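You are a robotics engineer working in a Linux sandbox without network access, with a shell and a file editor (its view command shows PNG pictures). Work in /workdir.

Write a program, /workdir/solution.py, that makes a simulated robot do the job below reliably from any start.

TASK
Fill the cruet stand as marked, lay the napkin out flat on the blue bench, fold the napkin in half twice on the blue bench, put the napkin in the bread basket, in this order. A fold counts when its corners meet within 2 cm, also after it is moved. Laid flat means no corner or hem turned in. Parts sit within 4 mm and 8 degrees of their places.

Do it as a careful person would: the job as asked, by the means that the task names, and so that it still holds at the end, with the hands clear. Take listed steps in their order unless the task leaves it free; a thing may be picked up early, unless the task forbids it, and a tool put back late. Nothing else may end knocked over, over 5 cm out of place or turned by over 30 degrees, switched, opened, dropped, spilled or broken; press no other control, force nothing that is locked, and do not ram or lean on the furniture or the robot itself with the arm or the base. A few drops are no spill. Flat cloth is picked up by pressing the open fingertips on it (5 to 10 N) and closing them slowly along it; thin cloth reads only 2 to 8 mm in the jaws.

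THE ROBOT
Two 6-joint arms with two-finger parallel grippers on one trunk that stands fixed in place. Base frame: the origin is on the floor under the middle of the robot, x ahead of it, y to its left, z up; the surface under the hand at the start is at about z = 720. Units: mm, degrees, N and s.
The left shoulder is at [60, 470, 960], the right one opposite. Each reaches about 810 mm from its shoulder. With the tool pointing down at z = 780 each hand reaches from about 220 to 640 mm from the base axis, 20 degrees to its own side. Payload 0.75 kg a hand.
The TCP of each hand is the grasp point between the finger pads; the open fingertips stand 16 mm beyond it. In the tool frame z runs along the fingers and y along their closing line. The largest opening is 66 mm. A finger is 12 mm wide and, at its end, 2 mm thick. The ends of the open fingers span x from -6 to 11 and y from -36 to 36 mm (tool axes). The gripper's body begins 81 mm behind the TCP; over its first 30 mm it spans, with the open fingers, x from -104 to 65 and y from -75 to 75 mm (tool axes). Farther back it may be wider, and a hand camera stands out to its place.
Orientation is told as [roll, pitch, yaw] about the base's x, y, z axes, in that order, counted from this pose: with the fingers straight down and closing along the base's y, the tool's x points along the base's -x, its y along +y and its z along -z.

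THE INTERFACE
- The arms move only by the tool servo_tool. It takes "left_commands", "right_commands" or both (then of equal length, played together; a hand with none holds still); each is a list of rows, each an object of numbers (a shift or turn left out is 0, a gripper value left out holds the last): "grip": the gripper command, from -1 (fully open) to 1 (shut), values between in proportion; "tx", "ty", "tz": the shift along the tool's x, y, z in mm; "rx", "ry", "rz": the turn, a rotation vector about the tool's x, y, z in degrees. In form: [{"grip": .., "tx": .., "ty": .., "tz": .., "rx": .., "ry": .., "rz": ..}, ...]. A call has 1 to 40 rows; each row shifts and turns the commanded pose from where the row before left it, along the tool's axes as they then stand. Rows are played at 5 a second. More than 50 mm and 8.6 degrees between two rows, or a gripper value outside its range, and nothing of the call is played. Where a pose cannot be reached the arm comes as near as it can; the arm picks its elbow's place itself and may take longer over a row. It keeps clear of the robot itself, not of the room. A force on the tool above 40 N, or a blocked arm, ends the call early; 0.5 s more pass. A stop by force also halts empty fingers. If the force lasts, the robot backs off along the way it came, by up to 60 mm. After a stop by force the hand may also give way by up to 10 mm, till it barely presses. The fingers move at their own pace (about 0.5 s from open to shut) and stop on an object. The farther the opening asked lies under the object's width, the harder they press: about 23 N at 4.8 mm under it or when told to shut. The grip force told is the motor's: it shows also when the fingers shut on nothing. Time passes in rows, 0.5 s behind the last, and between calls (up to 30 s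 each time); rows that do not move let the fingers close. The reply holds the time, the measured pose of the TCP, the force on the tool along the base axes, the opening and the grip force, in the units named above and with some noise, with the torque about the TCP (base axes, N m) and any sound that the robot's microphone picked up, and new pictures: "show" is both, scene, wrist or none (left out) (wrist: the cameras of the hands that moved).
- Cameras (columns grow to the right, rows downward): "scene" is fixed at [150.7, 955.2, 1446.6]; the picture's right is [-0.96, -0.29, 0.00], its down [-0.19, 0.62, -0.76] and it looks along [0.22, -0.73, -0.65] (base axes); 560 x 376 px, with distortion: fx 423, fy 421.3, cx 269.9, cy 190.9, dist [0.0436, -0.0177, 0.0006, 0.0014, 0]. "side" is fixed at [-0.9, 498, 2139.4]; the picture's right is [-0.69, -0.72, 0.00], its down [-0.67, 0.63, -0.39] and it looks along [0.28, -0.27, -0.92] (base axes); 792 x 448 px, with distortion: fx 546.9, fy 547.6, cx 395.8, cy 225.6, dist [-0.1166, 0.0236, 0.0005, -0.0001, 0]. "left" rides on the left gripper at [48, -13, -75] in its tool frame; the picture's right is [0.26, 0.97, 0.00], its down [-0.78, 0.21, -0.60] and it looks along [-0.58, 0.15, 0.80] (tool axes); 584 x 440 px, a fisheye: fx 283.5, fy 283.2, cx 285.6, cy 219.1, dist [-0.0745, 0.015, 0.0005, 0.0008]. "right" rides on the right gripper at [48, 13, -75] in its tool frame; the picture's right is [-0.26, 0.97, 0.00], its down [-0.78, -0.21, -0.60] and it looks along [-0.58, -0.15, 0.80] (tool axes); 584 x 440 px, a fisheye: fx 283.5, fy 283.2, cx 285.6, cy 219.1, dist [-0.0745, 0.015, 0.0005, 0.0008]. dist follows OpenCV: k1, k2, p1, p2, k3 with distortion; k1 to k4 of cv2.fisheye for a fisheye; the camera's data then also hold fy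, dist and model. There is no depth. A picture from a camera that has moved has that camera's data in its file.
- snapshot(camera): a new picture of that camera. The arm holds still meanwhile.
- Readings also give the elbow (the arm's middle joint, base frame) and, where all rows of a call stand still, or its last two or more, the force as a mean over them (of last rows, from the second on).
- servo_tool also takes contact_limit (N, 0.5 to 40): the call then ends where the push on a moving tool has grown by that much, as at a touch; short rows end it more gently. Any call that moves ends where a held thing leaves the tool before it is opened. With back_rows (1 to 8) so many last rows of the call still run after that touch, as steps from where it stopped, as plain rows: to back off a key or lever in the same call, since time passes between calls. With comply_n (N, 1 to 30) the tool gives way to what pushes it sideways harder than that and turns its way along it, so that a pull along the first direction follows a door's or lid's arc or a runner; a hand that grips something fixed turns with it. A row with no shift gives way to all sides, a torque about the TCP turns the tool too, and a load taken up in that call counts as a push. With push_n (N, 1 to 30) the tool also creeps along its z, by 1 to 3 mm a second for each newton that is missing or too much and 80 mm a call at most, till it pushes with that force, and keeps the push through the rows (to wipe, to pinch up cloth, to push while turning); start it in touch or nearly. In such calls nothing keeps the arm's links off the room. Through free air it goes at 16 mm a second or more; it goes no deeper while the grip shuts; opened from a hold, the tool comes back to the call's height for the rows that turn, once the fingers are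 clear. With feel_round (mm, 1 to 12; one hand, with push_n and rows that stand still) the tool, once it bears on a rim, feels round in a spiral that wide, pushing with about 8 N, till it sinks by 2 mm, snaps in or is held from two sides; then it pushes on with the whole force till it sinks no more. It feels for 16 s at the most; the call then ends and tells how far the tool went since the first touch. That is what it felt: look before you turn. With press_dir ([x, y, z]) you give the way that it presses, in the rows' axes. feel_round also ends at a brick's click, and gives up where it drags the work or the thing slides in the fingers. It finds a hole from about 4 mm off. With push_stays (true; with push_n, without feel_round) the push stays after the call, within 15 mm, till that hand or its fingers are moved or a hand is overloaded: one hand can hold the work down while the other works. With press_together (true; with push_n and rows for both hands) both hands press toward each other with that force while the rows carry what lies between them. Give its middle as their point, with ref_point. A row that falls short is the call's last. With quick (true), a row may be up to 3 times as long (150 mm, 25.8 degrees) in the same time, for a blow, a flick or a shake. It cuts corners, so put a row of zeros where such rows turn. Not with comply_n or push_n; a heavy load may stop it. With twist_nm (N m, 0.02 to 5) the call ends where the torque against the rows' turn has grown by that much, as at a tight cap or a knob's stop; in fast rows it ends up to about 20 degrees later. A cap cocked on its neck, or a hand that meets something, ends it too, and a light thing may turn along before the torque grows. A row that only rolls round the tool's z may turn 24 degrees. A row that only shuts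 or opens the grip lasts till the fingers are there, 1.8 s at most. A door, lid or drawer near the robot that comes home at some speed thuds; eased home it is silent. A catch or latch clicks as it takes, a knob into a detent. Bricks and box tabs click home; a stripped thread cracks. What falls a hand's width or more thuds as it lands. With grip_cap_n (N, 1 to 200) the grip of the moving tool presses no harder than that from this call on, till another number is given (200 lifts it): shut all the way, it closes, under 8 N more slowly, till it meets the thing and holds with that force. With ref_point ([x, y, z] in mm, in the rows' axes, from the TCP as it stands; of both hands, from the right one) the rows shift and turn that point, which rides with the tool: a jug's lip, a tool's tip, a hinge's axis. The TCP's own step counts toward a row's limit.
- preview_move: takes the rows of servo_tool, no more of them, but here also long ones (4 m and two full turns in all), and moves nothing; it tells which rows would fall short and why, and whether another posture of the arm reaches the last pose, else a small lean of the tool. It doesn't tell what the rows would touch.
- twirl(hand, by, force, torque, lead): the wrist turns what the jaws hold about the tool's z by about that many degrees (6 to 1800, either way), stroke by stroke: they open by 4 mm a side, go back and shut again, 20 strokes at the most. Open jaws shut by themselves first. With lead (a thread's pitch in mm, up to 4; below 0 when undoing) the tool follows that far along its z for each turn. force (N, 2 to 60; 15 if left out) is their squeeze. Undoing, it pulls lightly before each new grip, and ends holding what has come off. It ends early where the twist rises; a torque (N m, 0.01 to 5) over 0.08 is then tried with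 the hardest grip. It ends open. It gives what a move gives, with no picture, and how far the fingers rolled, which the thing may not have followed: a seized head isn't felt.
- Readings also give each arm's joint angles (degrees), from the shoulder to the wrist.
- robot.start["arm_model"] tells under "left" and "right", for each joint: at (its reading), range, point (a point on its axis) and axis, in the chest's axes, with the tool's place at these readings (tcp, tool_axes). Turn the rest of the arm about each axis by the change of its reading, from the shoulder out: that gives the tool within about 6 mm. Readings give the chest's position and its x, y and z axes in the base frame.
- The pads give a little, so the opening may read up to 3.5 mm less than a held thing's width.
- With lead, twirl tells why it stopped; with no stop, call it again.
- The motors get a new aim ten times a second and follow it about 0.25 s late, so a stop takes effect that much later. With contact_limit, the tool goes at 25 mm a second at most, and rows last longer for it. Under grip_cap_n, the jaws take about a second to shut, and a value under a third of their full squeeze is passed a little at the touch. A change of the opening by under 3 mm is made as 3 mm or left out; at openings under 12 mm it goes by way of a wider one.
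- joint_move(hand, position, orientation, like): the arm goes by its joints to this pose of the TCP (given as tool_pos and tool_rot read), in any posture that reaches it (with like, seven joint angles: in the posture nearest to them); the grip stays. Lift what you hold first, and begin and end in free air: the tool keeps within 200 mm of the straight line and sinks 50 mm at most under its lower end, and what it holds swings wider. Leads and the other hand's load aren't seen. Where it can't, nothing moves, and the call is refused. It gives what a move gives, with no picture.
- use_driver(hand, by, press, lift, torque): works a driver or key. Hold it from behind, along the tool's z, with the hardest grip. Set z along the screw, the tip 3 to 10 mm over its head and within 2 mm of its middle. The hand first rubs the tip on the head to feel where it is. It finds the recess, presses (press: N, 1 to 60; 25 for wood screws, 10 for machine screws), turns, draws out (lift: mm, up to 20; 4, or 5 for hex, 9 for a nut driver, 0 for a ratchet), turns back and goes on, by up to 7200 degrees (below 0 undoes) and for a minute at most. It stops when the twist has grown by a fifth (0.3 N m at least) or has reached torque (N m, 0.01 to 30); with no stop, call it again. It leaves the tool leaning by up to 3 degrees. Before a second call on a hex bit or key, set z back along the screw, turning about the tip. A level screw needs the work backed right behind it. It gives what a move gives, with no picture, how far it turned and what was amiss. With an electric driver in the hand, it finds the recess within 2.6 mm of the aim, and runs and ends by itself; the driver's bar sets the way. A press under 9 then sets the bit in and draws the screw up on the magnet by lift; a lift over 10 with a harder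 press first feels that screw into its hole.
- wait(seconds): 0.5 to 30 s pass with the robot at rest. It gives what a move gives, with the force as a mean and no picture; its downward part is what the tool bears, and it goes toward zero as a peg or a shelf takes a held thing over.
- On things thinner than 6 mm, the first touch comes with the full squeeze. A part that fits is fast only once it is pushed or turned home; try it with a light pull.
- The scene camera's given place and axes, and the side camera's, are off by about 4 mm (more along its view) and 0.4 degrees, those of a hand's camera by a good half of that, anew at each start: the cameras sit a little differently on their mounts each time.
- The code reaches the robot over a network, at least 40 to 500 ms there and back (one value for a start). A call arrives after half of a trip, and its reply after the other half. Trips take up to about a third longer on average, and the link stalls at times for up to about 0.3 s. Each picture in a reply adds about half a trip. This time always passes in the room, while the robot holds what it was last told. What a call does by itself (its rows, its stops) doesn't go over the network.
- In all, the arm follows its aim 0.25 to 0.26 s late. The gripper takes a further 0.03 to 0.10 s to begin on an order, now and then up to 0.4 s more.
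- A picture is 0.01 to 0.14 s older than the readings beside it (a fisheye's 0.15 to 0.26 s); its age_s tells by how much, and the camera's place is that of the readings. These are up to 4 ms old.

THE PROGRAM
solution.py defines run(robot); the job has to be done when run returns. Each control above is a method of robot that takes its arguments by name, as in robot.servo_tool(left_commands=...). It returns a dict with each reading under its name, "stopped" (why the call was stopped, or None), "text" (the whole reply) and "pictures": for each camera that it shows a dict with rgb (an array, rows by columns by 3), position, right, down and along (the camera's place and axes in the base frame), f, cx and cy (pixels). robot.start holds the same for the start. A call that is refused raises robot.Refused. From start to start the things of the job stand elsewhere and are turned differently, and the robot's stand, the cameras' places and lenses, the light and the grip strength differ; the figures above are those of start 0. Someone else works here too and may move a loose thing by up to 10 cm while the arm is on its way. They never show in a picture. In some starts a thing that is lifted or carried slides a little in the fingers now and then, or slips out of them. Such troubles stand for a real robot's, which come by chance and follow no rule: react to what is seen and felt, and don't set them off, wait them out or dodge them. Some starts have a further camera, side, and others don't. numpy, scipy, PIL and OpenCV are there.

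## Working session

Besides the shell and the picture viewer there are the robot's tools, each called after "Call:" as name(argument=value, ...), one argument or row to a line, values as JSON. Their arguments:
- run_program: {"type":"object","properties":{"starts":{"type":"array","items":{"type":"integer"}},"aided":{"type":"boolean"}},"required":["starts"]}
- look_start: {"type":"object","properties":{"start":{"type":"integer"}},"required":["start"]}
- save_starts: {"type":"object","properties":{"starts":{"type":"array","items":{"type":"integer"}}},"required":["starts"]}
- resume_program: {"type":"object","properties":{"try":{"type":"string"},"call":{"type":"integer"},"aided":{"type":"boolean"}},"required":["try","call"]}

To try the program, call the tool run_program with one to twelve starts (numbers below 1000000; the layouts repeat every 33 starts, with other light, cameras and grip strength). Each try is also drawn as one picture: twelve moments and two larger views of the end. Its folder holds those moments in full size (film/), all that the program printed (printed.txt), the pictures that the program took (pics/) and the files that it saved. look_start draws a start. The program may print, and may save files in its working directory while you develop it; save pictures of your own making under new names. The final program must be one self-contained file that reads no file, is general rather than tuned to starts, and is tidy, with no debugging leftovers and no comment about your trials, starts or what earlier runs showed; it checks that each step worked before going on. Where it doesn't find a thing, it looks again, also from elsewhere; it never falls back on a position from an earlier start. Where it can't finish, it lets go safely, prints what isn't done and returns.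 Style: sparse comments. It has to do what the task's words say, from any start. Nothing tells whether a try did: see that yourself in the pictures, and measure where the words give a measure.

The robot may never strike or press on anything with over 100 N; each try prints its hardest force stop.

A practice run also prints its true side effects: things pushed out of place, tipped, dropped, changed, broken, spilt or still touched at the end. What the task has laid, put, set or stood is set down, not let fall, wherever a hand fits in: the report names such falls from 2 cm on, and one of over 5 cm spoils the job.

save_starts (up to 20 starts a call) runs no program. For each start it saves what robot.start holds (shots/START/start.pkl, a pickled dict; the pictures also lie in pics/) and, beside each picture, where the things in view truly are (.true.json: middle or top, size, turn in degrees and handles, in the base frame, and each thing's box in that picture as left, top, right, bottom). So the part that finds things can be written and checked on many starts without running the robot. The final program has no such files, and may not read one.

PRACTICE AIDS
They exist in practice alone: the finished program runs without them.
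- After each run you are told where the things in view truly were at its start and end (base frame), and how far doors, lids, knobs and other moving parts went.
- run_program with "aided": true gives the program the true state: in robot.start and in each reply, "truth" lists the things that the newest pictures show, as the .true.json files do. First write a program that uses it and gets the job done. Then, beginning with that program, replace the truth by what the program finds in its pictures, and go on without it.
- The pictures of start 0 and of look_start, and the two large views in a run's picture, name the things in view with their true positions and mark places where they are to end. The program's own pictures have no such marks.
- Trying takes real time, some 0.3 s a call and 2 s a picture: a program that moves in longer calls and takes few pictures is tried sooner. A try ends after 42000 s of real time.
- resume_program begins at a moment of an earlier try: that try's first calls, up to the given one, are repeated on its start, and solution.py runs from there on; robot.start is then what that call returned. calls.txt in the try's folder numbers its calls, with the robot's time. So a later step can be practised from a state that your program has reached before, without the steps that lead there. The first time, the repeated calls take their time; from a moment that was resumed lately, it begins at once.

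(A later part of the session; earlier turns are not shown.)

```bash
cd /workdir && cat dev/parts/52_mover.py dev/parts/55_fill.py dev/parts/80_job.py
```

```text
# ---------------------------------------------------------------- making room on the bench

ZONE = 250.0  # the napkin needs the bench clear this far to each side
BASKET_OUT = 390.0  # nearer than this, the hand cannot lay the napkin in
LEEWAY = 34.0  # how far from its place the stand may be left


class Mover:
    """Slides the stand and the basket along the bench, and keeps count so that they can be put back."""

    def __init__(self, rig, survey):
        self.rig, self.survey, self.room = rig, survey, survey.room
        self.stand_shift, self.basket_shift = np.zeros(2), np.zeros(2)

    def draw(self, arm, pose, width, step):
        """Grips from above and draws the thing along; returns how far it went in the hand."""
        rig = self.rig
        step = np.r_[step, 0, 0, 0, 0]
        self.survey.go(arm, raised(pose, 50), width)
        rig.travel({arm: [pose]}, 60)
        rig.settle([arm], 1.5, 3)
        rig.set_grip({arm: 1}, 4)
        start = arm.pose()
        print("draw", arm.width, step[:2])
        if 1.5 < arm.width < width - 6:
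            rig.move({arm: [raised(pose + step, 1)]}, 45, pressing=True)
            rig.move({arm: [raised(arm.pose(), -1)]}, 45, pressing=True)
        moved = (arm.pose() - start)[:2]
        rig.set_grip({arm: grip_for(width)}, 4)
        rig.travel({arm: [within_reach(arm, raised(arm.goal, 60), 2)]}, 70)
        return moved

    def slide_stand(self, step):
        arm, room = self.rig.left, self.room
        ring = at_height(on_stand(room.stand, np.r_[HANDLE, 0]), HANDLE_TOP - 8)
        radial = heading(ring - arm.shoulder)
        moved = self.draw(arm, np.r_[ring, 0, 0, radial + (room.stand[2] - radial) % 180 - 90], 24, step)
        self.stand_shift += moved
        self.survey.find_stand(room.stand + np.r_[moved, 0])

    def slide_basket(self, step):
        arm, room = self.rig.right, self.room
        rim = room.basket[:2] + (BASKET_HALF - 7) * toward(room.basket[2] - 90)
        moved = self.draw(arm, np.r_[rim, BASKET_RIM + 2, 0, 0, room.basket[2]], 34, step)
        self.basket_shift += moved
        room.basket = room.basket + np.r_[moved, 0]
        self.survey.see_basket()

    def free_step(self, step):
        """As much of a shift as the stand has room for."""
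        room = self.room
        rim = on_stand(room.stand, box_surface((-85, 85), (-70, 70), (0, 0), 15))
        feet = np.array([foot + np.r_[-cruet.radius, 0, cruet.height - 30] for cruet, foot in room.feet().items()
                         if cruet in room.seated] + [rim[0]])
        points = np.vstack([rim, feet])
        gaps = [room.gap(points + np.r_[share * step, 0], ["stand"] + room.seated).min() for share in np.linspace(0, 1, 21)]
        return step * (np.argmin(np.r_[np.array(gaps) > min(8, gaps[0] - 0.5), False]) - 1) / 20

    def make_room(self):
        room, square = self.room, np.array([[1, 1, 0], [1, -1, 0], [-1, 1, 0], [-1, -1, 0]])
        for _ in range(3):
            lack = ZONE - on_stand(room.stand, square * np.r_[STAND_HALF, 0])[:, 1].min()
            if lack > 15:
                self.slide_stand(self.free_step(np.array([0, lack])))
        for _ in range(3):
            reach = room.basket[1] + BASKET_HALF * np.abs(toward(room.basket[2])).sum()
            step = np.array([max(BASKET_OUT - room.basket[0], 0), min(-ZONE - reach, 0)])
            if norm(step) > 15:
                self.slide_basket(step)

    def put_back(self):
        for _ in range(4):
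            if norm(self.basket_shift) > 10:
                self.survey.see_basket()
                self.slide_basket(-self.basket_shift)
        self.survey.park(self.rig.right)
        for _ in range(4):
            excess = self.stand_shift - [np.clip(self.stand_shift[0], -LEEWAY, LEEWAY), 0]
            if norm(excess) > 8:
                self.survey.find_stand()
                self.slide_stand(self.free_step(-excess))
        self.survey.park(self.rig.left)
        if norm(self.basket_shift) > 45 or norm(self.stand_shift) > 48:
            raise Unfinished("the stand or the basket is not back in its place")


# ---------------------------------------------------------------- filling the stand

PITCHES = (-20, -30, -10, -5, 0, -40, 10, -50, 20)


class Filler:
    def __init__(self, rig, survey, mover):
        self.rig, self.survey, self.mover, self.room, self.arm = rig, survey, mover, survey.room, rig.left
        self.held = self.foot = self.axis = self.bands = None  # the cruet in the hand, and how it sits there
        self.tried, self.relayed, self.doubted, self.regripped, self.failed = [], [], [], [], []

    def search(self, views):
        room = self.room
        for shift in (None, 80, 0, 160):
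            if shift is not None:
                self.survey.find_stand()
                views = self.survey.sweep(shift) + self.survey.sweep(-60)
            for cruet in CRUETS:
                if cruet not in room.feet() and views:
                    foot = spot(cruet, views, room, (170, room.stand[1] - 470), (800, room.stand[1] + 470))
                    if foot is not None:
                        room.loose[cruet] = foot
            if len(room.feet()) == len(CRUETS):
                return

    def load(self, pose):
        return np.vstack(self.held.rings()) + pose[:3] + tool_axes(pose[3:]) @ self.foot

    def clear(self, poses, width, margin):
        return all(in_reach(self.arm, pose, 2) and self.room.clearance(self.arm, pose, width) > margin
                   and (not self.held or self.room.gap(self.load(pose)).min() > margin) for pose in poses)

    def glide(self, goal, width=None, speed=170):
        """Up, across and down, as low as the things on the way allow."""
        arm = self.arm
        for level in range(int(max(arm.goal[2], goal[2])), 1040, 20) or [max(arm.goal[2], goal[2])]:
            ends = [within_reach(arm, raised(pose, max(0, level - pose[2])), 3) for pose in (arm.goal, goal)]
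            steps = int(max(norm(ends[1][:3] - ends[0][:3]) / 25, norm(ends[1][3:] - ends[0][3:]) / 10)) + 2
            if self.clear(np.linspace(*ends, steps), max(arm.width, width or 0), 16):
                break
        self.go(ends[:1], 120)
        self.go([ends[1], goal], speed, width)

    def go(self, route, speed, width=None, **options):
        stopped = self.rig.move({self.arm: route}, speed, width and {self.arm: grip_for(width)}, **options)
        if self.held and self.arm.width < 2 * self.held.radius - 8:
            self.held = None
            raise Mishap("a cruet slipped out of the hand")
        if stopped:
            raise Mishap("the left arm was stopped on its way: " + stopped)

    def best_turn(self, pose, pivot, width, rises, without=(), enough=7):
        """The pose turned about the upright so that it has the most room, and that room."""
        arm, best = self.arm, (-99, pose)
        radial = heading(pose[:2] - arm.shoulder[:2])
        for yaw in sorted(range(-160, 161, 10), key=abs):
            turned = np.r_[(pose[:3] - pivot) @ about_z(radial + yaw - pose[5]).T + pivot, pose[3:5], radial + yaw]
            if best[0] < enough and in_reach(arm, [turned, raised(turned, 70)], 5):
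                room = 99
                for rise in rises:
                    if room > best[0]:
                        room = min(room, self.room.clearance(arm, raised(turned, rise), width, without))
                best = max(best, (room, turned), key=lambda entry: entry[0])
        return best

    def grasp_at(self, cruet, foot, pitch):
        return self.best_turn(np.r_[foot + (cruet.wall - 1) * UP, 0, pitch, 0], foot, opening(cruet), (0, 25, 55))

    def release_at(self, cruet, pose, foot):
        return self.best_turn(pose, foot, 2 * cruet.radius + 8, (2, 25, 55), (cruet,), 7 + 6 * self.failed.count(cruet))

    def plan(self, cruet, target):
        """The grasp that leaves the most room both where the cruet stands and at the target, and that room."""
        best = (-99, None)
        for pitch in np.roll(PITCHES, -self.failed.count(cruet)):
            room, grasp = self.grasp_at(cruet, self.room.loose[cruet], pitch) if best[0] < 6 else (-99, None)
            if room > best[0]:
                pose = np.r_[target + (cruet.wall - 1) * UP, 0, pitch, 0]
                best = max(best, (min(room, self.release_at(cruet, pose, target)[0]), grasp), key=lambda entry: entry[0])
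        return best

    def look_at(self, foot, yaw):
        for distance, slant in itertools.product(range(250, 451, 25), (26, 34, 42, 50)):
            pose = viewpoint(self.arm, foot + 30 * UP, yaw, slant, distance)
            if in_reach(self.arm, pose, 6) and self.clear([pose], 66, 25):
                self.glide(pose, 66, 220)
                return self.rig.look(self.arm)
        return self.survey.see(self.arm, self.survey.overview(self.arm, foot))

    def check(self, cruet, yaw):
        """Looks at a cruet and its neighbours from near by; returns the picture if they are where they were thought."""
        room = self.room
        known, same = room.loose[cruet], True
        for turned in (35, -35):
            view = self.look_at(known, yaw + turned)
            found = spot(cruet, [view], room, known[:2] - 12, known[:2] + 13, 3)
            if found is not None:
                break
        print("check", cruet.name, None if found is None else found - known)
        for other, foot in list(room.loose.items()):
            if other is not cruet and norm(foot - known) < 200 and shows(view, room, other) and self.doubted.count(other) < 2:
                feet = at_height(Grid(foot[:2] - 9, foot[:2] + 10, 3).points, BENCH_Z)
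                if upright_scores(other, [view], feet).max() < 0.07:
                    print("doubt", other.name)
                    self.doubted.append(other)
                    del room.loose[other]
                    same = False
        if found is None:
            del room.loose[cruet]
            return None
        room.loose[cruet] = found
        return view if same else None

    def refit(self, cruet, views, foot, way):
        """The best fit from several first guesses along a line, or None."""
        foot, share = max((fit_cruet(cruet, views, foot + shift * way, (8, 6, 4, 3)) for shift in (0, -4, 4, -9, 9)),
                          key=lambda fit: fit[1] - 0.012 * norm(fit[0] - foot))
        return foot if share > 0.55 else None

    def pick(self, cruet, grasp):
        rig, arm, room = self.rig, self.arm, self.room
        planned = room.loose[cruet]
        view = self.check(cruet, grasp[5])
        if view is None:
            return False
        way, above = at_height(toward(grasp[5]), 0), cruet.height - cruet.wall + 28
        self.glide(raised(grasp + np.r_[room.loose[cruet] - planned, 0, 0, 0], above), opening(cruet))
        rig.settle([arm], 2, 2)
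        close = rig.look(arm)
        known = room.loose.pop(cruet)
        pixels = close.project(known + np.array([[0, 0, 20], [0, 0, cruet.wall - 10]]) - 0.9 * cruet.radius * way)
        foot = self.refit(cruet, [view, close], known, way)
        print("hover", None if foot is None else foot - known, sample(likeness(close, BLUE), pixels), fit_cruet(cruet, [close], known)[1])
        self.debug("hover", close)
        if foot is None or fit_cruet(cruet, [close], foot)[1] < 0.3:
            return False
        grasp = grasp + np.r_[foot - planned, 0, 0, 0]
        self.go([raised(grasp, above - 10), grasp], 70)
        rig.settle([arm], 1.5, 3)
        rig.set_grip({arm: 1}, 5)
        print("width", arm.width, arm.pose() - grasp)
        if not -5 < arm.width - 2 * cruet.radius < 2:
            self.let_go(66, 90)
            return False
        view = rig.look(arm)
        position, axes = view.tool
        foot = at_height(foot - axes[:, 1] * (axes[:, 1] @ (foot - position)), BENCH_Z)
        fitted = self.refit(cruet, [view], foot, way)
        print("held", None if fitted is None else (fitted - foot) @ way)
        foot = foot if fitted is None else foot + way * (way @ (fitted - foot))
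        self.held, self.foot, self.axis = cruet, axes.T @ (foot - position), axes.T @ UP
        self.bands = bands(cruet, view, foot, UP)
        self.debug("grasp", view)
        self.go([raised(arm.goal, 15)], 50)
        return True

    def has_slid(self, view):
        """Follows a small slide of the held cruet; tells of a larger one."""
        position, axes = view.tool
        shift, agreement = band_shift(self.bands, bands(self.held, view, position + axes @ self.foot, axes @ self.axis))
        print("slide", shift, round(agreement, 2))
        if agreement > 0.4 and abs(shift) <= 5:
            self.foot = self.foot - shift * self.axis * (abs(shift) > 1)
            return False
        self.regripped.append(self.held)
        return self.regripped.count(self.held) <= 2

    def let_go(self, width, rise):
        self.held = None
        self.rig.set_grip({self.arm: grip_for(width)}, 4)
        self.go([within_reach(self.arm, raised(self.arm.goal, rise), 2)], 70)

    def over(self, foot, pose):
        """The pose, shifted so that the held cruet's foot is at a place."""
        return np.r_[foot - tool_axes(pose[3:]) @ self.foot, pose[3:]]

    def aim(self, view):
        """Where the hand's camera sees the middle of the well, or None."""
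        self.debug("aim", view)
        hidden = self.room.hidden(view, 4)
        for rings in self.load(self.arm.pose()).reshape(-1, 24, 3):
            paint_hull(hidden, view, rings + 2.5 * unit(rings - rings.mean(0)))
        sighting = Sighting(view, self.room.stand, hidden, (12, 8, 5, 3, 2, 2))
        print("aim", sighting.count, round(sighting.share, 2))
        if not sighting.sure(30):
            return None
        well = view.position + view.axes @ sighting.axes.T @ (self.held.well - sighting.position)
        print("   well", well - on_stand(self.room.stand, self.held.well))
        return well

    def sink(self, goal):
        """Lowers the held cruet inside its well, giving way to the well's sides; returns whether it is deep in."""
        for _ in range(3):
            self.go([goal], 30, pressing=True)
            off = self.arm.pose() - goal
            print("down", off)
            if off[2] < 4:
                break
            goal = goal + np.r_[off[:2], 0, 0, 0, 0]
        return off[2] < 9

    def insert(self):
        """Lowers the held cruet into its well; returns whether it got to the bottom."""
        rig, arm, cruet = self.rig, self.arm, self.held
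        seat = self.room.seat(cruet)
        room, pose = self.release_at(cruet, self.over(seat, arm.goal), seat)
        print("place", round(room, 1), pose)
        if room < -1:
            return False
        self.glide(raised(pose, 42), speed=150)
        rig.settle([arm], 1.5, 2)
        view = rig.look(arm)
        well = None if self.has_slid(view) else self.aim(view)
        for nudge in ([0, 0], [-2, 0], [2, 0]) if well is not None else ():
            self.go([self.over(well + 5 * UP, pose)], 50)
            for _ in range(2):
                rig.settle([arm], 0.6, 4)
                seen = self.aim(rig.look(arm))
                well = well if seen is None else seen
                mouth = well + about_z(pose[5])[:, :2] @ nudge
                print("off", (arm.pose() - self.over(mouth, pose))[:3])
                if norm((arm.pose() - self.over(mouth, pose))[:2]) < 0.8:
                    break
                self.go([self.over(mouth + 5 * UP, pose)], 50)
            goal = self.over(mouth - 6 * UP, pose)
            self.go([goal], 25, pressing=True)
            print("in", arm.pose() - goal)
            if arm.pose()[2] < goal[2] + 3.5 and self.sink(raised(goal, 7 - STAND_TOP + WELL_FLOOR)):
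                self.let_go(2 * cruet.radius + 9, cruet.height - cruet.wall + 30)
                return True
        self.go([raised(arm.goal, pose[2] + 48 - arm.goal[2])], 50)
        return False

    def free_spot(self):
        """A place on the bench with room all round, in easy reach."""
        feet = at_height(Grid((300, 100), (560, 640), 20).points, BENCH_Z).reshape(-1, 3)
        feet = feet[feet[:, 1] > self.room.basket[1] + 490]
        feet = feet[feet[:, 1] < self.room.basket[1] + 760]
        costs = 0.15 * np.abs(norm(feet - self.arm.shoulder) - 480) - np.minimum(self.room.gap(feet + 10 * UP), 120)
        return feet[np.argmin(costs)]

    def set_down(self):
        cruet, foot = self.held, self.free_spot()
        pose = self.release_at(cruet, self.over(foot, self.arm.goal), foot)[1]
        self.glide(raised(pose, 30), speed=150)
        self.rig.settle([self.arm], 1.5, 2)
        for height in range(24, -17, -5):
            self.go([raised(pose, height)], 30, pressing=True)
            if self.arm.pose()[2] > pose[2] + height + 4.5:
                break
        print("set down at", height)
        self.let_go(opening(cruet), cruet.height - cruet.wall + 30)
        self.room.loose[cruet] = foot

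    def make_way(self):
        """Draws the stand out from under the robot's deck, where that leaves the hand no room."""
        lack = max(min(270 + 10 * self.failed.count(cruet), 300) - self.room.seat(cruet)[0]
                   for cruet in CRUETS if cruet not in self.room.seated)
        step = self.mover.free_step(np.array([max(lack, 0), 0]))
        if step[0] > 8:
            self.mover.slide_stand(step)

    def next_move(self):
        """The cruet to take next, its grasp, and whether it can go straight to its well."""
        room, plans = self.room, []
        for cruet in sorted(CRUETS, key=lambda cruet: self.tried.count(cruet) // 3):
            if cruet in room.loose and self.tried.count(cruet) < 9:
                space, grasp = self.plan(cruet, room.seat(cruet))
                print("plan", cruet.name, round(space, 1), grasp)
                if space > 3.5:
                    return cruet, grasp, True
                spare, other = self.plan(cruet, self.free_spot())
                if spare > 3.5 and norm(room.loose[cruet] - self.free_spot()) > 60 and cruet not in self.relayed:
                    return cruet, other, False
                plans += [(space, cruet, grasp)] if space > -1 else []
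        return (*max(plans, key=lambda plan: plan[0])[1:], True) if plans else (None, None, False)

    def recover(self):
        """Frees the hand after a move that went wrong."""
        if self.held:
            self.go([within_reach(self.arm, raised(self.arm.goal, 30), 2)], 50)
            self.set_down()
        else:
            self.let_go(min(66, self.arm.width + 40), 40)

    def move_cruet(self, cruet, grasp, direct):
        self.tried.append(cruet)
        if self.pick(cruet, grasp):
            if direct and self.insert():
                self.room.seated.append(cruet)
            else:
                (self.failed if direct else self.relayed).append(cruet)
                self.set_down()
                self.survey.find_stand()

    def fill(self, views):
        room = self.room
        self.search(views)
        for _ in range(30):
            try:
                if len(room.feet()) < len(CRUETS):
                    self.search([])
                self.make_way()
                cruet, grasp, direct = self.next_move()
                if cruet is None:
                    break
                self.move_cruet(cruet, grasp, direct)
            except Mishap as mishap:
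                print("mishap", mishap)
                self.recover()
            if len(room.seated) == len(CRUETS):
                return
        raise Unfinished("not in the cruet stand: " + ", ".join(c.name for c in CRUETS if c not in room.seated))


def opening(cruet):
    return min(66, 2 * cruet.radius + 18)


def shows(view, room, cruet):
    """Whether nothing known hides the cruet in this picture."""
    pixels = view.project(np.vstack(cruet.rings(8)) + room.loose[cruet])
    return sample(room.hidden(view, but=cruet), pixels, 1).max() == 0


# ---------------------------------------------------------------- the job

class Job:
    def __init__(self, robot):
        self.rig = Rig(robot)
        self.survey = Survey(self.rig)
        self.mover = Mover(self.rig, self.survey)
        self.filler = Filler(self.rig, self.survey, self.mover)
        self.hands = Hands(self.rig, self.survey)
        self.folder = Folder(self.hands)

    def fold_twice(self, napkin):
        """Returns the napkin as it then lies, and whether it is folded twice."""
        napkin = self.hands.halve(napkin)
        for _ in range(3):
            if not napkin.is_strip():
                break
            if self.folder.fold_over(napkin):
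                napkin = self.hands.see("fold2")
                return napkin, napkin.is_square()
            napkin = self.hands.see("fold1")
        return napkin, False

    def stow(self, napkin):
        """Returns the napkin as it then lies, and whether that is folded in the basket."""
        self.survey.park(self.rig.left)
        self.survey.see_basket()
        for _ in range(3):
            if self.folder.stow(napkin):
                napkin = self.folder.see_stowed()
                return napkin, napkin.is_square() and self.survey.room.in_basket(napkin.outline)
            napkin = self.hands.see("fold2")
            if not napkin.is_square():
                break
        return napkin, False

    def do_napkin(self):
        napkin = self.hands.see()
        for _ in range(6):
            try:
                napkin, done = self.fold_twice(self.hands.flatten(napkin))
                if done:
                    napkin, done = self.stow(napkin)
                if done:
                    return
            except Mishap as mishap:
                print("mishap", mishap)
                self.hands.put_down()
                napkin = self.hands.see()
        raise Unfinished("the napkin is not folded in the basket")

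    def clear_bench(self):
        self.survey.park(self.rig.left)
        self.survey.see_basket()
        self.survey.park(self.rig.right)
        self.survey.find_stand()
        self.mover.make_room()
```

```bash
cd /workdir && cat dev/parts/60_napkin.py; sed -n 1,230p dev/parts/70_cloth.py
```

```text
# ---------------------------------------------------------------- seeing the napkin

SIDE = 330.0
BLUNT = 29.0  # a tip that is wider than this is turned in
CHECK = 29.3  # the period of the checks; the napkin's midlines are borders between stripes


def hues(rgb):
    """Redness against green, and warmth against blue."""
    r, g, b = np.moveaxis(rgb, -1, 0) + 4
    return (r - g) / (r + g), (r - b) / (r + b), (g - b) / (g + b)


def spread_out(values, known, sigma):
    """Fills a raster from its known cells."""
    known = known.astype(np.float32)
    blur = lambda image: cv2.GaussianBlur(image, (0, 0), sigma)
    return (blur(values * known) + 1e-3 * np.median(values[known > 0])) / (blur(known) + 1e-3)


def cloth_in(view, grid, room, z):
    """For each cell: whether this picture shows cloth there, and whether it shows the cell at all."""
    points = at_height(grid.points, z)
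    pixels = view.project(points)
    rgb = sample(smooth(view, 0.5), pixels)
    hidden = room.hidden(view, 4)
    paint_hull(hidden, view, on_stand(room.stand, box_surface((-85, 85), (-70, 70), (-26, 0), 200)))
    shown = (sample(hidden, pixels, 1) == 0) & (room.before_ledge(points) > 6) & (points[..., 0] > room.front + 3)
    red, warm, yellow = hues(rgb)
    checks = shown & (red > 0.24) & (yellow < 0.4 * red) & (rgb[..., 0] > 45)
    checks = cv2.morphologyEx(checks.astype(np.uint8), cv2.MORPH_OPEN, disc(2 / grid.step))
    if checks.sum() * grid.step ** 2 < 200:
        return np.zeros(grid.shape, bool), shown, red
    distance = ndimage.distance_transform_edt(checks == 0) * grid.step
    near = shown & (distance < 18) & (warm > -0.08)
    whites = near & (red < np.percentile(red[near], 25))
    white, tint = np.median(warm[whites]), np.median(yellow[whites])
    bench = spread_out(warm, shown & (distance > 30) & (warm < white - 0.03), 12 / grid.step)
    cloth = shown & (distance < 45) & (warm > (white + bench) / 2) & (yellow < tint + 0.06 + 0.3 * np.maximum(red, 0))
    return cloth, shown, red


class Corner:
    """A tip of the outline; trueness tells how well it and its checks match a flat corner of the napkin."""

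    def __init__(self, napkin, index):
        outline = napkin.outline
        self.tip = outline[index]
        near = napkin.inner[norm(napkin.inner - self.tip) < 55]
        self.inward = heading(near.mean(0) - self.tip)
        self.opening = len(near) * 9 / (np.pi * 55 ** 2) * 360
        fits = [self.match(napkin, self.inward + turned) for turned in range(-16, 17, 4)]
        self.trueness, point, inward = max(fits, key=lambda fit: fit[0])
        if self.trueness > 0.55:
            self.tip, self.inward = point, inward

    def match(self, napkin, inward):
        axes = np.array([toward(inward - 45), toward(inward + 45)])
        steps = np.arange(-27, 80, 2.0)
        points = self.tip + np.stack(np.meshgrid(steps, steps, indexing="ij"), -1) @ axes
        cloth, red = (napkin.grid.read(image, points) for image in (napkin.mask.astype(np.float32), napkin.red))
        u, v = np.meshgrid(*[np.arange(-15, 64, 2.0)] * 2, indexing="ij")
        inside = ((u > 0) & (v > 0)).astype(np.float32)
        total = lambda image, weight: cv2.matchTemplate(image, weight.astype(np.float32), cv2.TM_CCORR)
        wrong = (inside.sum() - total(cloth, inside) + total(cloth, 1 - inside)) / inside.sum()
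        spread = np.sqrt(np.maximum(total(red ** 2, inside) - total(red, inside) ** 2 / inside.sum(), 1e-3))
        checks = sum(np.abs(total(red, unit((inside * np.sin(2 * np.pi * (w - SIDE / 2) / CHECK)).ravel()).reshape(u.shape)))
                     for w in (u, v)) / spread / np.sqrt(2)
        score = checks - 2 * wrong
        cell = np.array(np.unravel_index(np.argmax(score), score.shape))
        return score.max(), self.tip + (2 * cell - 12) @ axes, inward


class Napkin:
    """The napkin's outline on the bench, from pictures taken at different places."""

    def __init__(self, views, room, z=BENCH_Z + 3):
        self.grid = grid = Grid((150, -560), (780, 480), 1.0)
        self.views = views  # dev
        masks, shown, reds = map(np.array, zip(*(cloth_in(view, grid, room, z) for view in views)))
        self.sights = list(zip(reds, shown))
        mask = (masks.any(0) & (masks | ~shown).all(0)).astype(np.uint8)
        mask = cv2.morphologyEx(cv2.morphologyEx(mask, cv2.MORPH_CLOSE, disc(2)), cv2.MORPH_OPEN, disc(2))
        contours = cv2.findContours(mask, cv2.RETR_EXTERNAL, cv2.CHAIN_APPROX_NONE)[0]
        self.area = max(map(cv2.contourArea, contours), default=0)
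        if self.area:
            contour = max(contours, key=cv2.contourArea)
            self.mask = cv2.drawContours(np.zeros_like(mask), [contour], 0, 1, -1)
            self.outline = grid.point(contour[:, 0, ::-1])
            self.inner = grid.points[::3, ::3][self.mask[::3, ::3] > 0]
            self.middle = self.inner.mean(0)
            nearness = shown / np.array([norm(at_height(grid.points, z) - view.position) ** 6 for view in views])
            self.red = ((reds * nearness).sum(0) / (nearness.sum(0) + 1e-30)).astype(np.float32)

    def corners(self):
        kernel = disc(28).astype(np.float32)
        filled = self.grid.read(cv2.filter2D(self.mask.astype(np.float32), -1, kernel / kernel.sum()), self.outline)
        tips = (filled < 0.42) & (filled <= ndimage.minimum_filter1d(filled, 61, mode="wrap"))
        return [Corner(self, index) for index in np.flatnonzero(tips & ~np.roll(tips, 1))]

    def frame(self):
        """The corners of the four straight lines that bound the outline best, counterclockwise."""
        box = cv2.boxPoints(cv2.minAreaRect(self.outline.astype(np.float32))).astype(float)
        box = box[np.argsort([heading(point - self.middle) for point in box])]
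        for _ in range(3):
            lines = []
            for a, b in zip(box, np.roll(box, -1, 0)):
                along, across = (self.outline - a) @ unit(b - a), (self.outline - a) @ toward(heading(b - a) + 90)
                near = (np.abs(along - norm(b - a) / 2) < norm(b - a) / 2 - 15) & (np.abs(across) < 30)
                if near.sum() < 20:
                    return box
                *way, x, y = cv2.fitLine(self.outline[near].astype(np.float32), cv2.DIST_L2, 0, 0.01, 0.01).ravel()
                lines.append([way[1], -way[0], way[0] * y - way[1] * x])
            meets = np.cross(np.roll(lines, 1, 0), lines)
            box = meets[:, :2] / meets[:, 2:]
        return box

    @property
    def upright(self):
        """The frame's corners: far left, near left, near right, far right."""
        return np.roll(self.frame, -np.argmax(self.frame @ [1, 1]), 0)

    @property
    def sides(self):
        return norm(np.roll(self.frame, -1, 0) - self.frame)

    def stripe_way(self, about):
        """The direction of the stripes that run near a given one."""
        core = cv2.erode(self.mask, disc(10))[::3, ::3] > 0
        angles = heading(about) + np.arange(-7, 7.1, 0.2)
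        strength = np.zeros(len(angles))
        for red, shown in self.sights:
            used = core & shown[::3, ::3]
            points, values = self.grid.points[::3, ::3][used], red[::3, ::3][used]
            bands = (points @ toward(heading(about) + 90) // (2 * CHECK)).astype(int)
            waves = np.exp(2j * np.pi / CHECK * points @ toward(angles + 90))
            for band in np.unique(bands):
                strength += np.abs((values[bands == band] - values.mean()) @ waves[bands == band])
        return toward(angles[np.argmax(strength)])

    def shear(self):
        """By how many degrees the weave is out of square; positive where the frame's first corner is acute."""
        a, b, c, d = self.frame
        return np.degrees(np.arcsin(self.stripe_way(b - a + c - d) @ self.stripe_way(d - a + c - b)))

    def tips(self):
        """For each corner of the frame: the outline's farthest point, the way into the cloth, and how blunt it is."""
        tips = []
        for corner, before, after in zip(self.frame, np.roll(self.frame, 1, 0), np.roll(self.frame, -1, 0)):
            inward = unit(unit(before - corner) + unit(after - corner))
            depth = self.outline @ inward
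            front = self.outline[depth < depth.min() + 5]
            across = front @ toward(heading(inward) + 90)
            middle = (front[np.argmin(across)] + front[np.argmax(across)]) / 2
            tips.append((middle + (depth.min() - middle @ inward) * inward, inward, np.ptp(across)))
        return tips

    @property
    def tip_gaps(self):
        return norm(self.outline[:, None] - self.frame).min(0)

    @property
    def dents(self):
        """How far the outline strays inside and outside its frame."""
        depths = [cv2.pointPolygonTest(self.frame.astype(np.float32), tuple(map(float, point)), True) for point in self.outline[::3]]
        return max(depths), -min(depths)

    def tucks(self, least, most):
        """The tips of a nearly open napkin that are so blunt."""
        return [tip for tip in self.tips if least <= tip[2] < most] if self.area > 0.65 * SIDE ** 2 else []

    def is_open(self):
        """Whether all four tips show, though there may be rucks."""
        return (self.area > 0.88 * SIDE ** 2 and self.sides.min() > SIDE - 45 and not self.tucks(BLUNT, 999)
                and max(self.dents) < 20)

    def is_flat(self):
        return (self.is_open() and self.area > 0.975 * SIDE ** 2 and self.sides.min() > SIDE - 15
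                and self.tip_gaps.max() < 15 and max(self.dents) < 14 and abs(self.shear) < 2)

    def end_widths(self):
        """How wide a strip that runs away from the robot is near its two ends."""
        _, _, near, far = self.upright
        along, across = (self.inner - near) @ unit(far - near), (self.outline - near) @ toward(heading(far - near) + 90)
        places = (self.outline - near) @ unit(far - near)
        return np.array([np.ptp(across[np.abs(places - end) < 40]) for end in (along.min(), along.max())])

    def is_strip(self):
        """Whether it lies folded once, lengthwise away from the robot, with no layer standing out."""
        left, _, right, _ = norm(np.roll(self.upright, -1, 0) - self.upright)
        return (self.area > 0.46 * SIDE ** 2 and min(left, right) > SIDE - 14 and right - left < 13
                and self.end_widths().max() < 175 and self.tip_gaps.max() < 14 and max(self.dents) < 12)

    def is_square(self):
        return (self.area > 0.225 * SIDE ** 2 and self.sides.max() < 181 and self.tip_gaps.max() < 18
                and max(self.dents) < 14)

    def stripes(self, point, way):
        """The stripes that cross a line through a point, as a wave's amplitude and phase there."""
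        along, across = np.arange(-58, 58.1, 2.0), np.arange(-12, 18, 2.0)
        inward = toward(heading(way) + 90)
        inward *= np.sign(inward @ (self.middle - point))
        profile = self.grid.read(self.red, point + along[:, None, None] * way + across[:, None] * inward).mean(1)
        return np.sum((profile - profile.mean()) * np.hanning(len(along)) * np.exp(2j * np.pi * along / CHECK))

    def midline(self, inset, most):
        """Points on the line that halves the napkin, inside its left and its right edge, told by the checks."""
        first = np.argmax(self.frame[:, 1] + np.roll(self.frame[:, 1], -1))
        a, b, c, d = np.roll(self.frame, -first, 0)
        ends, ways = np.array([a + b, c + d]) / 2, unit(np.array([b - a, c - d]))
        points = ends + inset * unit(ends[::-1] - ends)
        waves = np.array([self.stripes(point, way) for point, way in zip(points, ways)])
        shifts = np.angle(waves * -1j * np.sign(waves.sum().imag)) / (2 * np.pi) * CHECK
        print("midline", shifts, np.abs(waves))
        return points + np.clip(shifts, -most, most)[:, None] * ways


# ---------------------------------------------------------------- handling the napkin

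BITE = 45.0
INSET = 15.5
HANG = 285.0
HEM = 15.0
BACK, DRAG = 16.0, 24.0
FLIP_SPIN = 45.0


class Hold:
    """A pinch at a point; its fingers close along a heading, which leads into the cloth."""

    def __init__(self, arm, point, inward, yaw, pitch, width=BITE):
        self.arm, self.point, self.inward = arm, np.asarray(point, float), inward
        self.yaw, self.pitch, self.width = yaw, pitch, width
        self.spin, self.last_pitch = 0, pitch
        self.shut = self.point + width / 2 * toward(inward)

    def pose(self, xy, height=0, spin=0, pitch=None):
        yaw = self.yaw + spin
        axes = tool_axes([0, self.pitch if pitch is None else pitch, yaw])
        return tipped(at_height(xy, TOUCH_Z + height), axes, yaw)

    def carried(self, xy, height, spin=0, pitch=None):
        return leaned(self.arm, self.pose(xy, height, spin, pitch))


class Hands:
    def __init__(self, rig, survey):
        self.rig, self.survey, self.room = rig, survey, survey.room
        self.width, self.chance = BITE, np.random.default_rng(0)

    def look(self, target):
        arms = self.rig.arms
        self.rig.travel({arm: [within_reach(arm, raised(arm.goal, max(0, 930 - arm.goal[2])), 3),
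                               self.survey.overview(arm, target)] for arm in arms}, 220, {arm: -1 for arm in arms})
        return [self.rig.look(arm) for arm in arms]

    def see(self, tag="look"):
        for target in ([430.0, 0], [400.0, -150], [400.0, 150]):
            napkin = Napkin(self.look(np.array(target)), self.room)
            if napkin.area > 0.08 * SIDE ** 2:
                self.debug(tag, napkin)
                return napkin
        raise Unfinished("the napkin was not found")

    def level_pitches(self, arm, xy, yaw, width):
        """The tilts at which both fingertips can be set on a point, the least first."""
        for pitch in sorted(range(-48, 49, 6), key=abs):
            pose = tipped(at_height(xy, TOUCH_Z), tool_axes([0, pitch, yaw]), yaw)
            if in_reach(arm, pose, 4) and self.room.clearance(arm, pose, width) > 5:
                yield pitch

    def holds(self, arm, point, inward, width=BITE, leeway=(0,), tilts=1):
        """Possible pinches at a point, with their costs, the cheapest first."""
        radial, found = heading(point - arm.shoulder[:2]), []
        for off, flip in itertools.product(leeway, (0, 180)):
            yaw = radial + wrap(inward + off - 90 + flip - radial)
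            for pitch in itertools.islice(self.level_pitches(arm, point, yaw, width), tilts):
                cost = abs(off) + 0.7 * abs(pitch) + 0.1 * abs(yaw - radial)
                found.append((cost, Hold(arm, point, inward + off, yaw, pitch, width)))
        return sorted(found, key=lambda entry: entry[0])

    def pairs(self, options):
        """Pinches for both hands that leave each other room."""
        for pair in sorted(itertools.product(*options), key=lambda pair: pair[0][0] + pair[1][0]):
            holds = [hold for _, hold in pair]
            if between_hands(self.rig.arms, [hold.pose(hold.point) for hold in holds], holds[0].width) > 30:
                yield holds

    def touch_down(self, poses, force=7):
        """Lowers the fingertips till both bear on what is under them; returns the goals that keep them so."""
        pushes = {arm: arm.give(-(force[arm] if isinstance(force, dict) else force) * UP) for arm in poses}
        goals = {arm: pose + pushes[arm] for arm, pose in poses.items()}
        for _ in range(6):
            self.rig.move({arm: [goal] for arm, goal in goals.items()}, 40, pressing=True)
            done = True
            for arm, pose in poses.items():
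                now = arm.pose()
                held, roll = now[2] - goals[arm][2], pose[3] - now[3]
                if held < -0.6 * pushes[arm][2]:
                    goals[arm][2], done = now[2] + pushes[arm][2], False
                if abs(roll) > 0.2:
                    goals[arm][3], done = goals[arm][3] + roll, False
            if done:
                break
        return goals

    def work_jaws(self, goals, inward, width, draw=0):
        """Shuts or opens the jaws on the bench; the finger that lies toward inward stands still, or draws back."""
        travel = max(abs(width - arm.width) for arm in goals)
        done = np.r_[np.linspace(0, 1, int(travel / 4.5) + 2)[1:], 1, 1]
        paths, grips = {}, {}
        for arm, goal in goals.items():
            closing = tool_axes(goal[3:])[:, 1]
            shift = closing * np.sign(closing[:2] @ inward[arm]) * ((arm.width - width) / 2 - draw)
            paths[arm] = goal + done[:, None] * np.r_[shift, 0, 0, 0]
            grips[arm] = arm.grip + done * (grip_for(width) - arm.grip)
        self.rig.play(paths, grips, pressing=True)

    def unload(self, arms):
        self.rig.play({arm: [raised(arm.pose(), rise) for rise in (-2, 1, 1, 1, 3)] for arm in arms}, pressing=True)

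    def approach(self, poses, width):
        rig = self.rig
        rig.travel({arm: [within_reach(arm, raised(pose, 180) + [0, 40 * arm.side, 0, 0, 0, 0], 4), raised(pose, 60)]
                    for arm, pose in poses.items()}, 220, {arm: grip_for(width) for arm in poses})
        rig.travel({arm: [raised(pose, 12)] for arm, pose in poses.items()}, 90)

    def bite(self, poses, inward, width, force=7):
        """Presses the open fingertips on the cloth and gathers it between them."""
        self.rig.settle(list(poses), 1.5, 3)
        goals = self.touch_down(poses, force)
        self.work_jaws(goals, inward, width)
        self.unload(poses)

    def pinch(self, poses, inward, width):
        self.approach(poses, width)
        self.bite(poses, inward, 0)
        print("pinch", [(arm.width, tip_of(arm.pose()).round(1)) for arm in poses])

    def fits(self, holds, route, width=4):
        arms = [hold.arm for hold in holds]
        return all(all(in_reach(arm, pose, 3) and self.room.clearance(arm, pose, width) > 4 for arm, pose in zip(arms, poses))
                   and (len(arms) == 1 or between_hands(arms, poses, width) > 22) for poses in route)

    def carry(self, holds, route, speed=150, **options):
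        stopped = self.rig.move({hold.arm: poses for hold, poses in zip(holds, zip(*route))}, speed, **options)
        if stopped or min(hold.arm.width for hold in holds) < 0.6:
            print("lost", stopped, [hold.arm.width for hold in holds])
            raise Mishap("the napkin could not be carried")

    def put_down(self):
        """Lowers whatever cloth is still held to the bench and lets go."""
        rig = self.rig
        holding = [arm for arm in rig.arms if arm.grip > 0 and arm.width > 0.6]
        for arm in rig.arms:
            if arm not in holding:
                self.survey.go(arm, self.survey.parking(arm), 66)
        routes = {}
        for arm in holding:
            tip = tip_of(arm.pose())
            xy = tip[:2] if len(holding) == 2 else np.array([400, 110 * arm.side])
            routes[arm] = [leaning(arm, at_height(np.maximum(xy, (290, -999)), z), arm.goal[5])
                           for z in (tip[2], TOUCH_Z + 25)]
        if routes:
            rig.move(routes, 120)
            rig.set_grip({arm: grip_for(40) for arm in holding})
            rig.travel({arm: [within_reach(arm, raised(arm.pose(), 70), 3)] for arm in holding})

    def bar(self, holds, middle, span, height, across=90, share=1):
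        """Poses for both hands with their fingertips on a level line, by that share turned for laying."""
        return [hold.carried(np.asarray(middle) + hold.arm.side * span / 2 * toward(across), height, share * hold.spin,
                             hold.pitch + share * (hold.last_pitch - hold.pitch)) for hold in holds]

    def lay_route(self, holds, span, way, flip):
        """From hanging to lying; it drags the hem a little where it first touches."""
        bar = lambda x, height: self.bar(holds, [x, 0], span, height)
        lasts = range(int(min(590, self.room.ledge[0] - 75)), 500, -15) if way > 0 else range(285, 340, 10)
        for last in lasts:
            pitches = [next(self.level_pitches(hold.arm, [last, hold.arm.side * span / 2], hold.yaw + hold.spin, 25), None)
                       for hold in holds]
            if None in pitches:
                continue
            for hold, pitch in zip(holds, pitches):
                hold.last_pitch = pitch
            for first in range(215, 260, 15) if way > 0 else range(int(min(660, self.room.ledge[0] - 25)), 540, -15):
                route = [bar(first, HANG + 15), bar(first + way * 70, HANG - 28), bar(last - way * (DRAG + 10 * flip), 30)]
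                if self.fits(holds, route):
                    return route
        return None

    def land(self, holds, poses, way=0):
        """Sets the pinched tips down moving backward, so that they trail outward, and unrolls the pinch."""
        rig = self.rig
        inward = {hold.arm: toward(hold.inward + hold.spin) for hold in holds}
        back = lambda hold, pose, by, height: hold.pose(tip_of(pose)[:2] + by * inward[hold.arm], height, hold.spin,
                                                        hold.last_pitch)
        rig.settle(list(inward), 3, 2)
        self.carry(holds, [[back(hold, pose, by, height) for hold, pose in zip(holds, poses)]
                           for by, height in ((2, 18), (BACK, 3))], 40, pressing=True)
        goals = self.touch_down({hold.arm: back(hold, pose, BACK, 0) for hold, pose in zip(holds, poses)}, 4)
        self.debug("landed")
        self.work_jaws(goals, inward, min(holds[0].width + 4, 66), BACK)
        if way:
            rig.move({arm: [arm.goal + [way * (DRAG + 3), 0, 0, 0, 0, 0]] for arm in inward}, 50, pressing=True)
        self.unload(inward)
        rig.travel({arm: [within_reach(arm, raised(arm.pose(), 70), 3)] for arm in inward})

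    def take(self, holds):
        floor = lambda point: (BASKET_FLOOR - BENCH_Z) * self.room.in_basket(point)
        self.pinch({hold.arm: hold.pose(hold.point, floor(hold.point)) for hold in holds},
                   {hold.arm: toward(hold.inward) for hold in holds}, holds[0].width)

    def corner_holds(self, arm, corner, count=6):
        point = corner.tip + (INSET + self.width / 2) * toward(corner.inward)
        return self.holds(arm, point, corner.inward, self.width, (0, 15, -15, 30, -30, 45, -45))[:count]

    def plan_spread(self, corners, body, flip):
        arms = self.rig.arms
        way = 1 if wrap(heading(body - corners[1].tip) - heading(corners[0].tip - corners[1].tip)) > 0 else -1
        for holds in itertools.islice(self.pairs(list(map(self.corner_holds, arms, corners))), 8):
            for hold, corner in zip(holds, corners):
                hold.spin = wrap(90 + 90 * way + hold.arm.side * way * (FLIP_SPIN if flip else 45) - corner.inward)
            if not self.lay_route(holds, 250, -way if flip else way, flip):
                continue
            line, middle = holds[0].shut - holds[1].shut, (holds[0].shut + holds[1].shut) / 2
            route = [self.bar(holds, middle + f * ([420, 0] - middle), norm(line) - 6 * f, 60 + 280 * f,
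                              heading(line) + f * wrap(90 - heading(line)), f) for f in np.linspace(0, 1, 5)]
            if self.fits(holds, route):
                return holds, route, -way if flip else way, flip
        return None

    def stretch(self, holds, span):
        arms = self.rig.arms
        for want in np.arange(span + 6, 345, 12):
            self.carry(holds, [self.bar(holds, [420, 0], want, 340)], 60, pressing=True)
            span = norm(tip_of(arms[0].pose()) - tip_of(arms[1].pose()))
            if want - span > 5:
                break
        print("span", span.round(), [arm.width for arm in arms])
        return span - 2

    def spread(self, holds, route, way, flip):
        """Lifts the napkin by two tips, draws it taut between them and lays it out."""
        self.take(holds)
        self.carry(holds, route[:1], 90)
```

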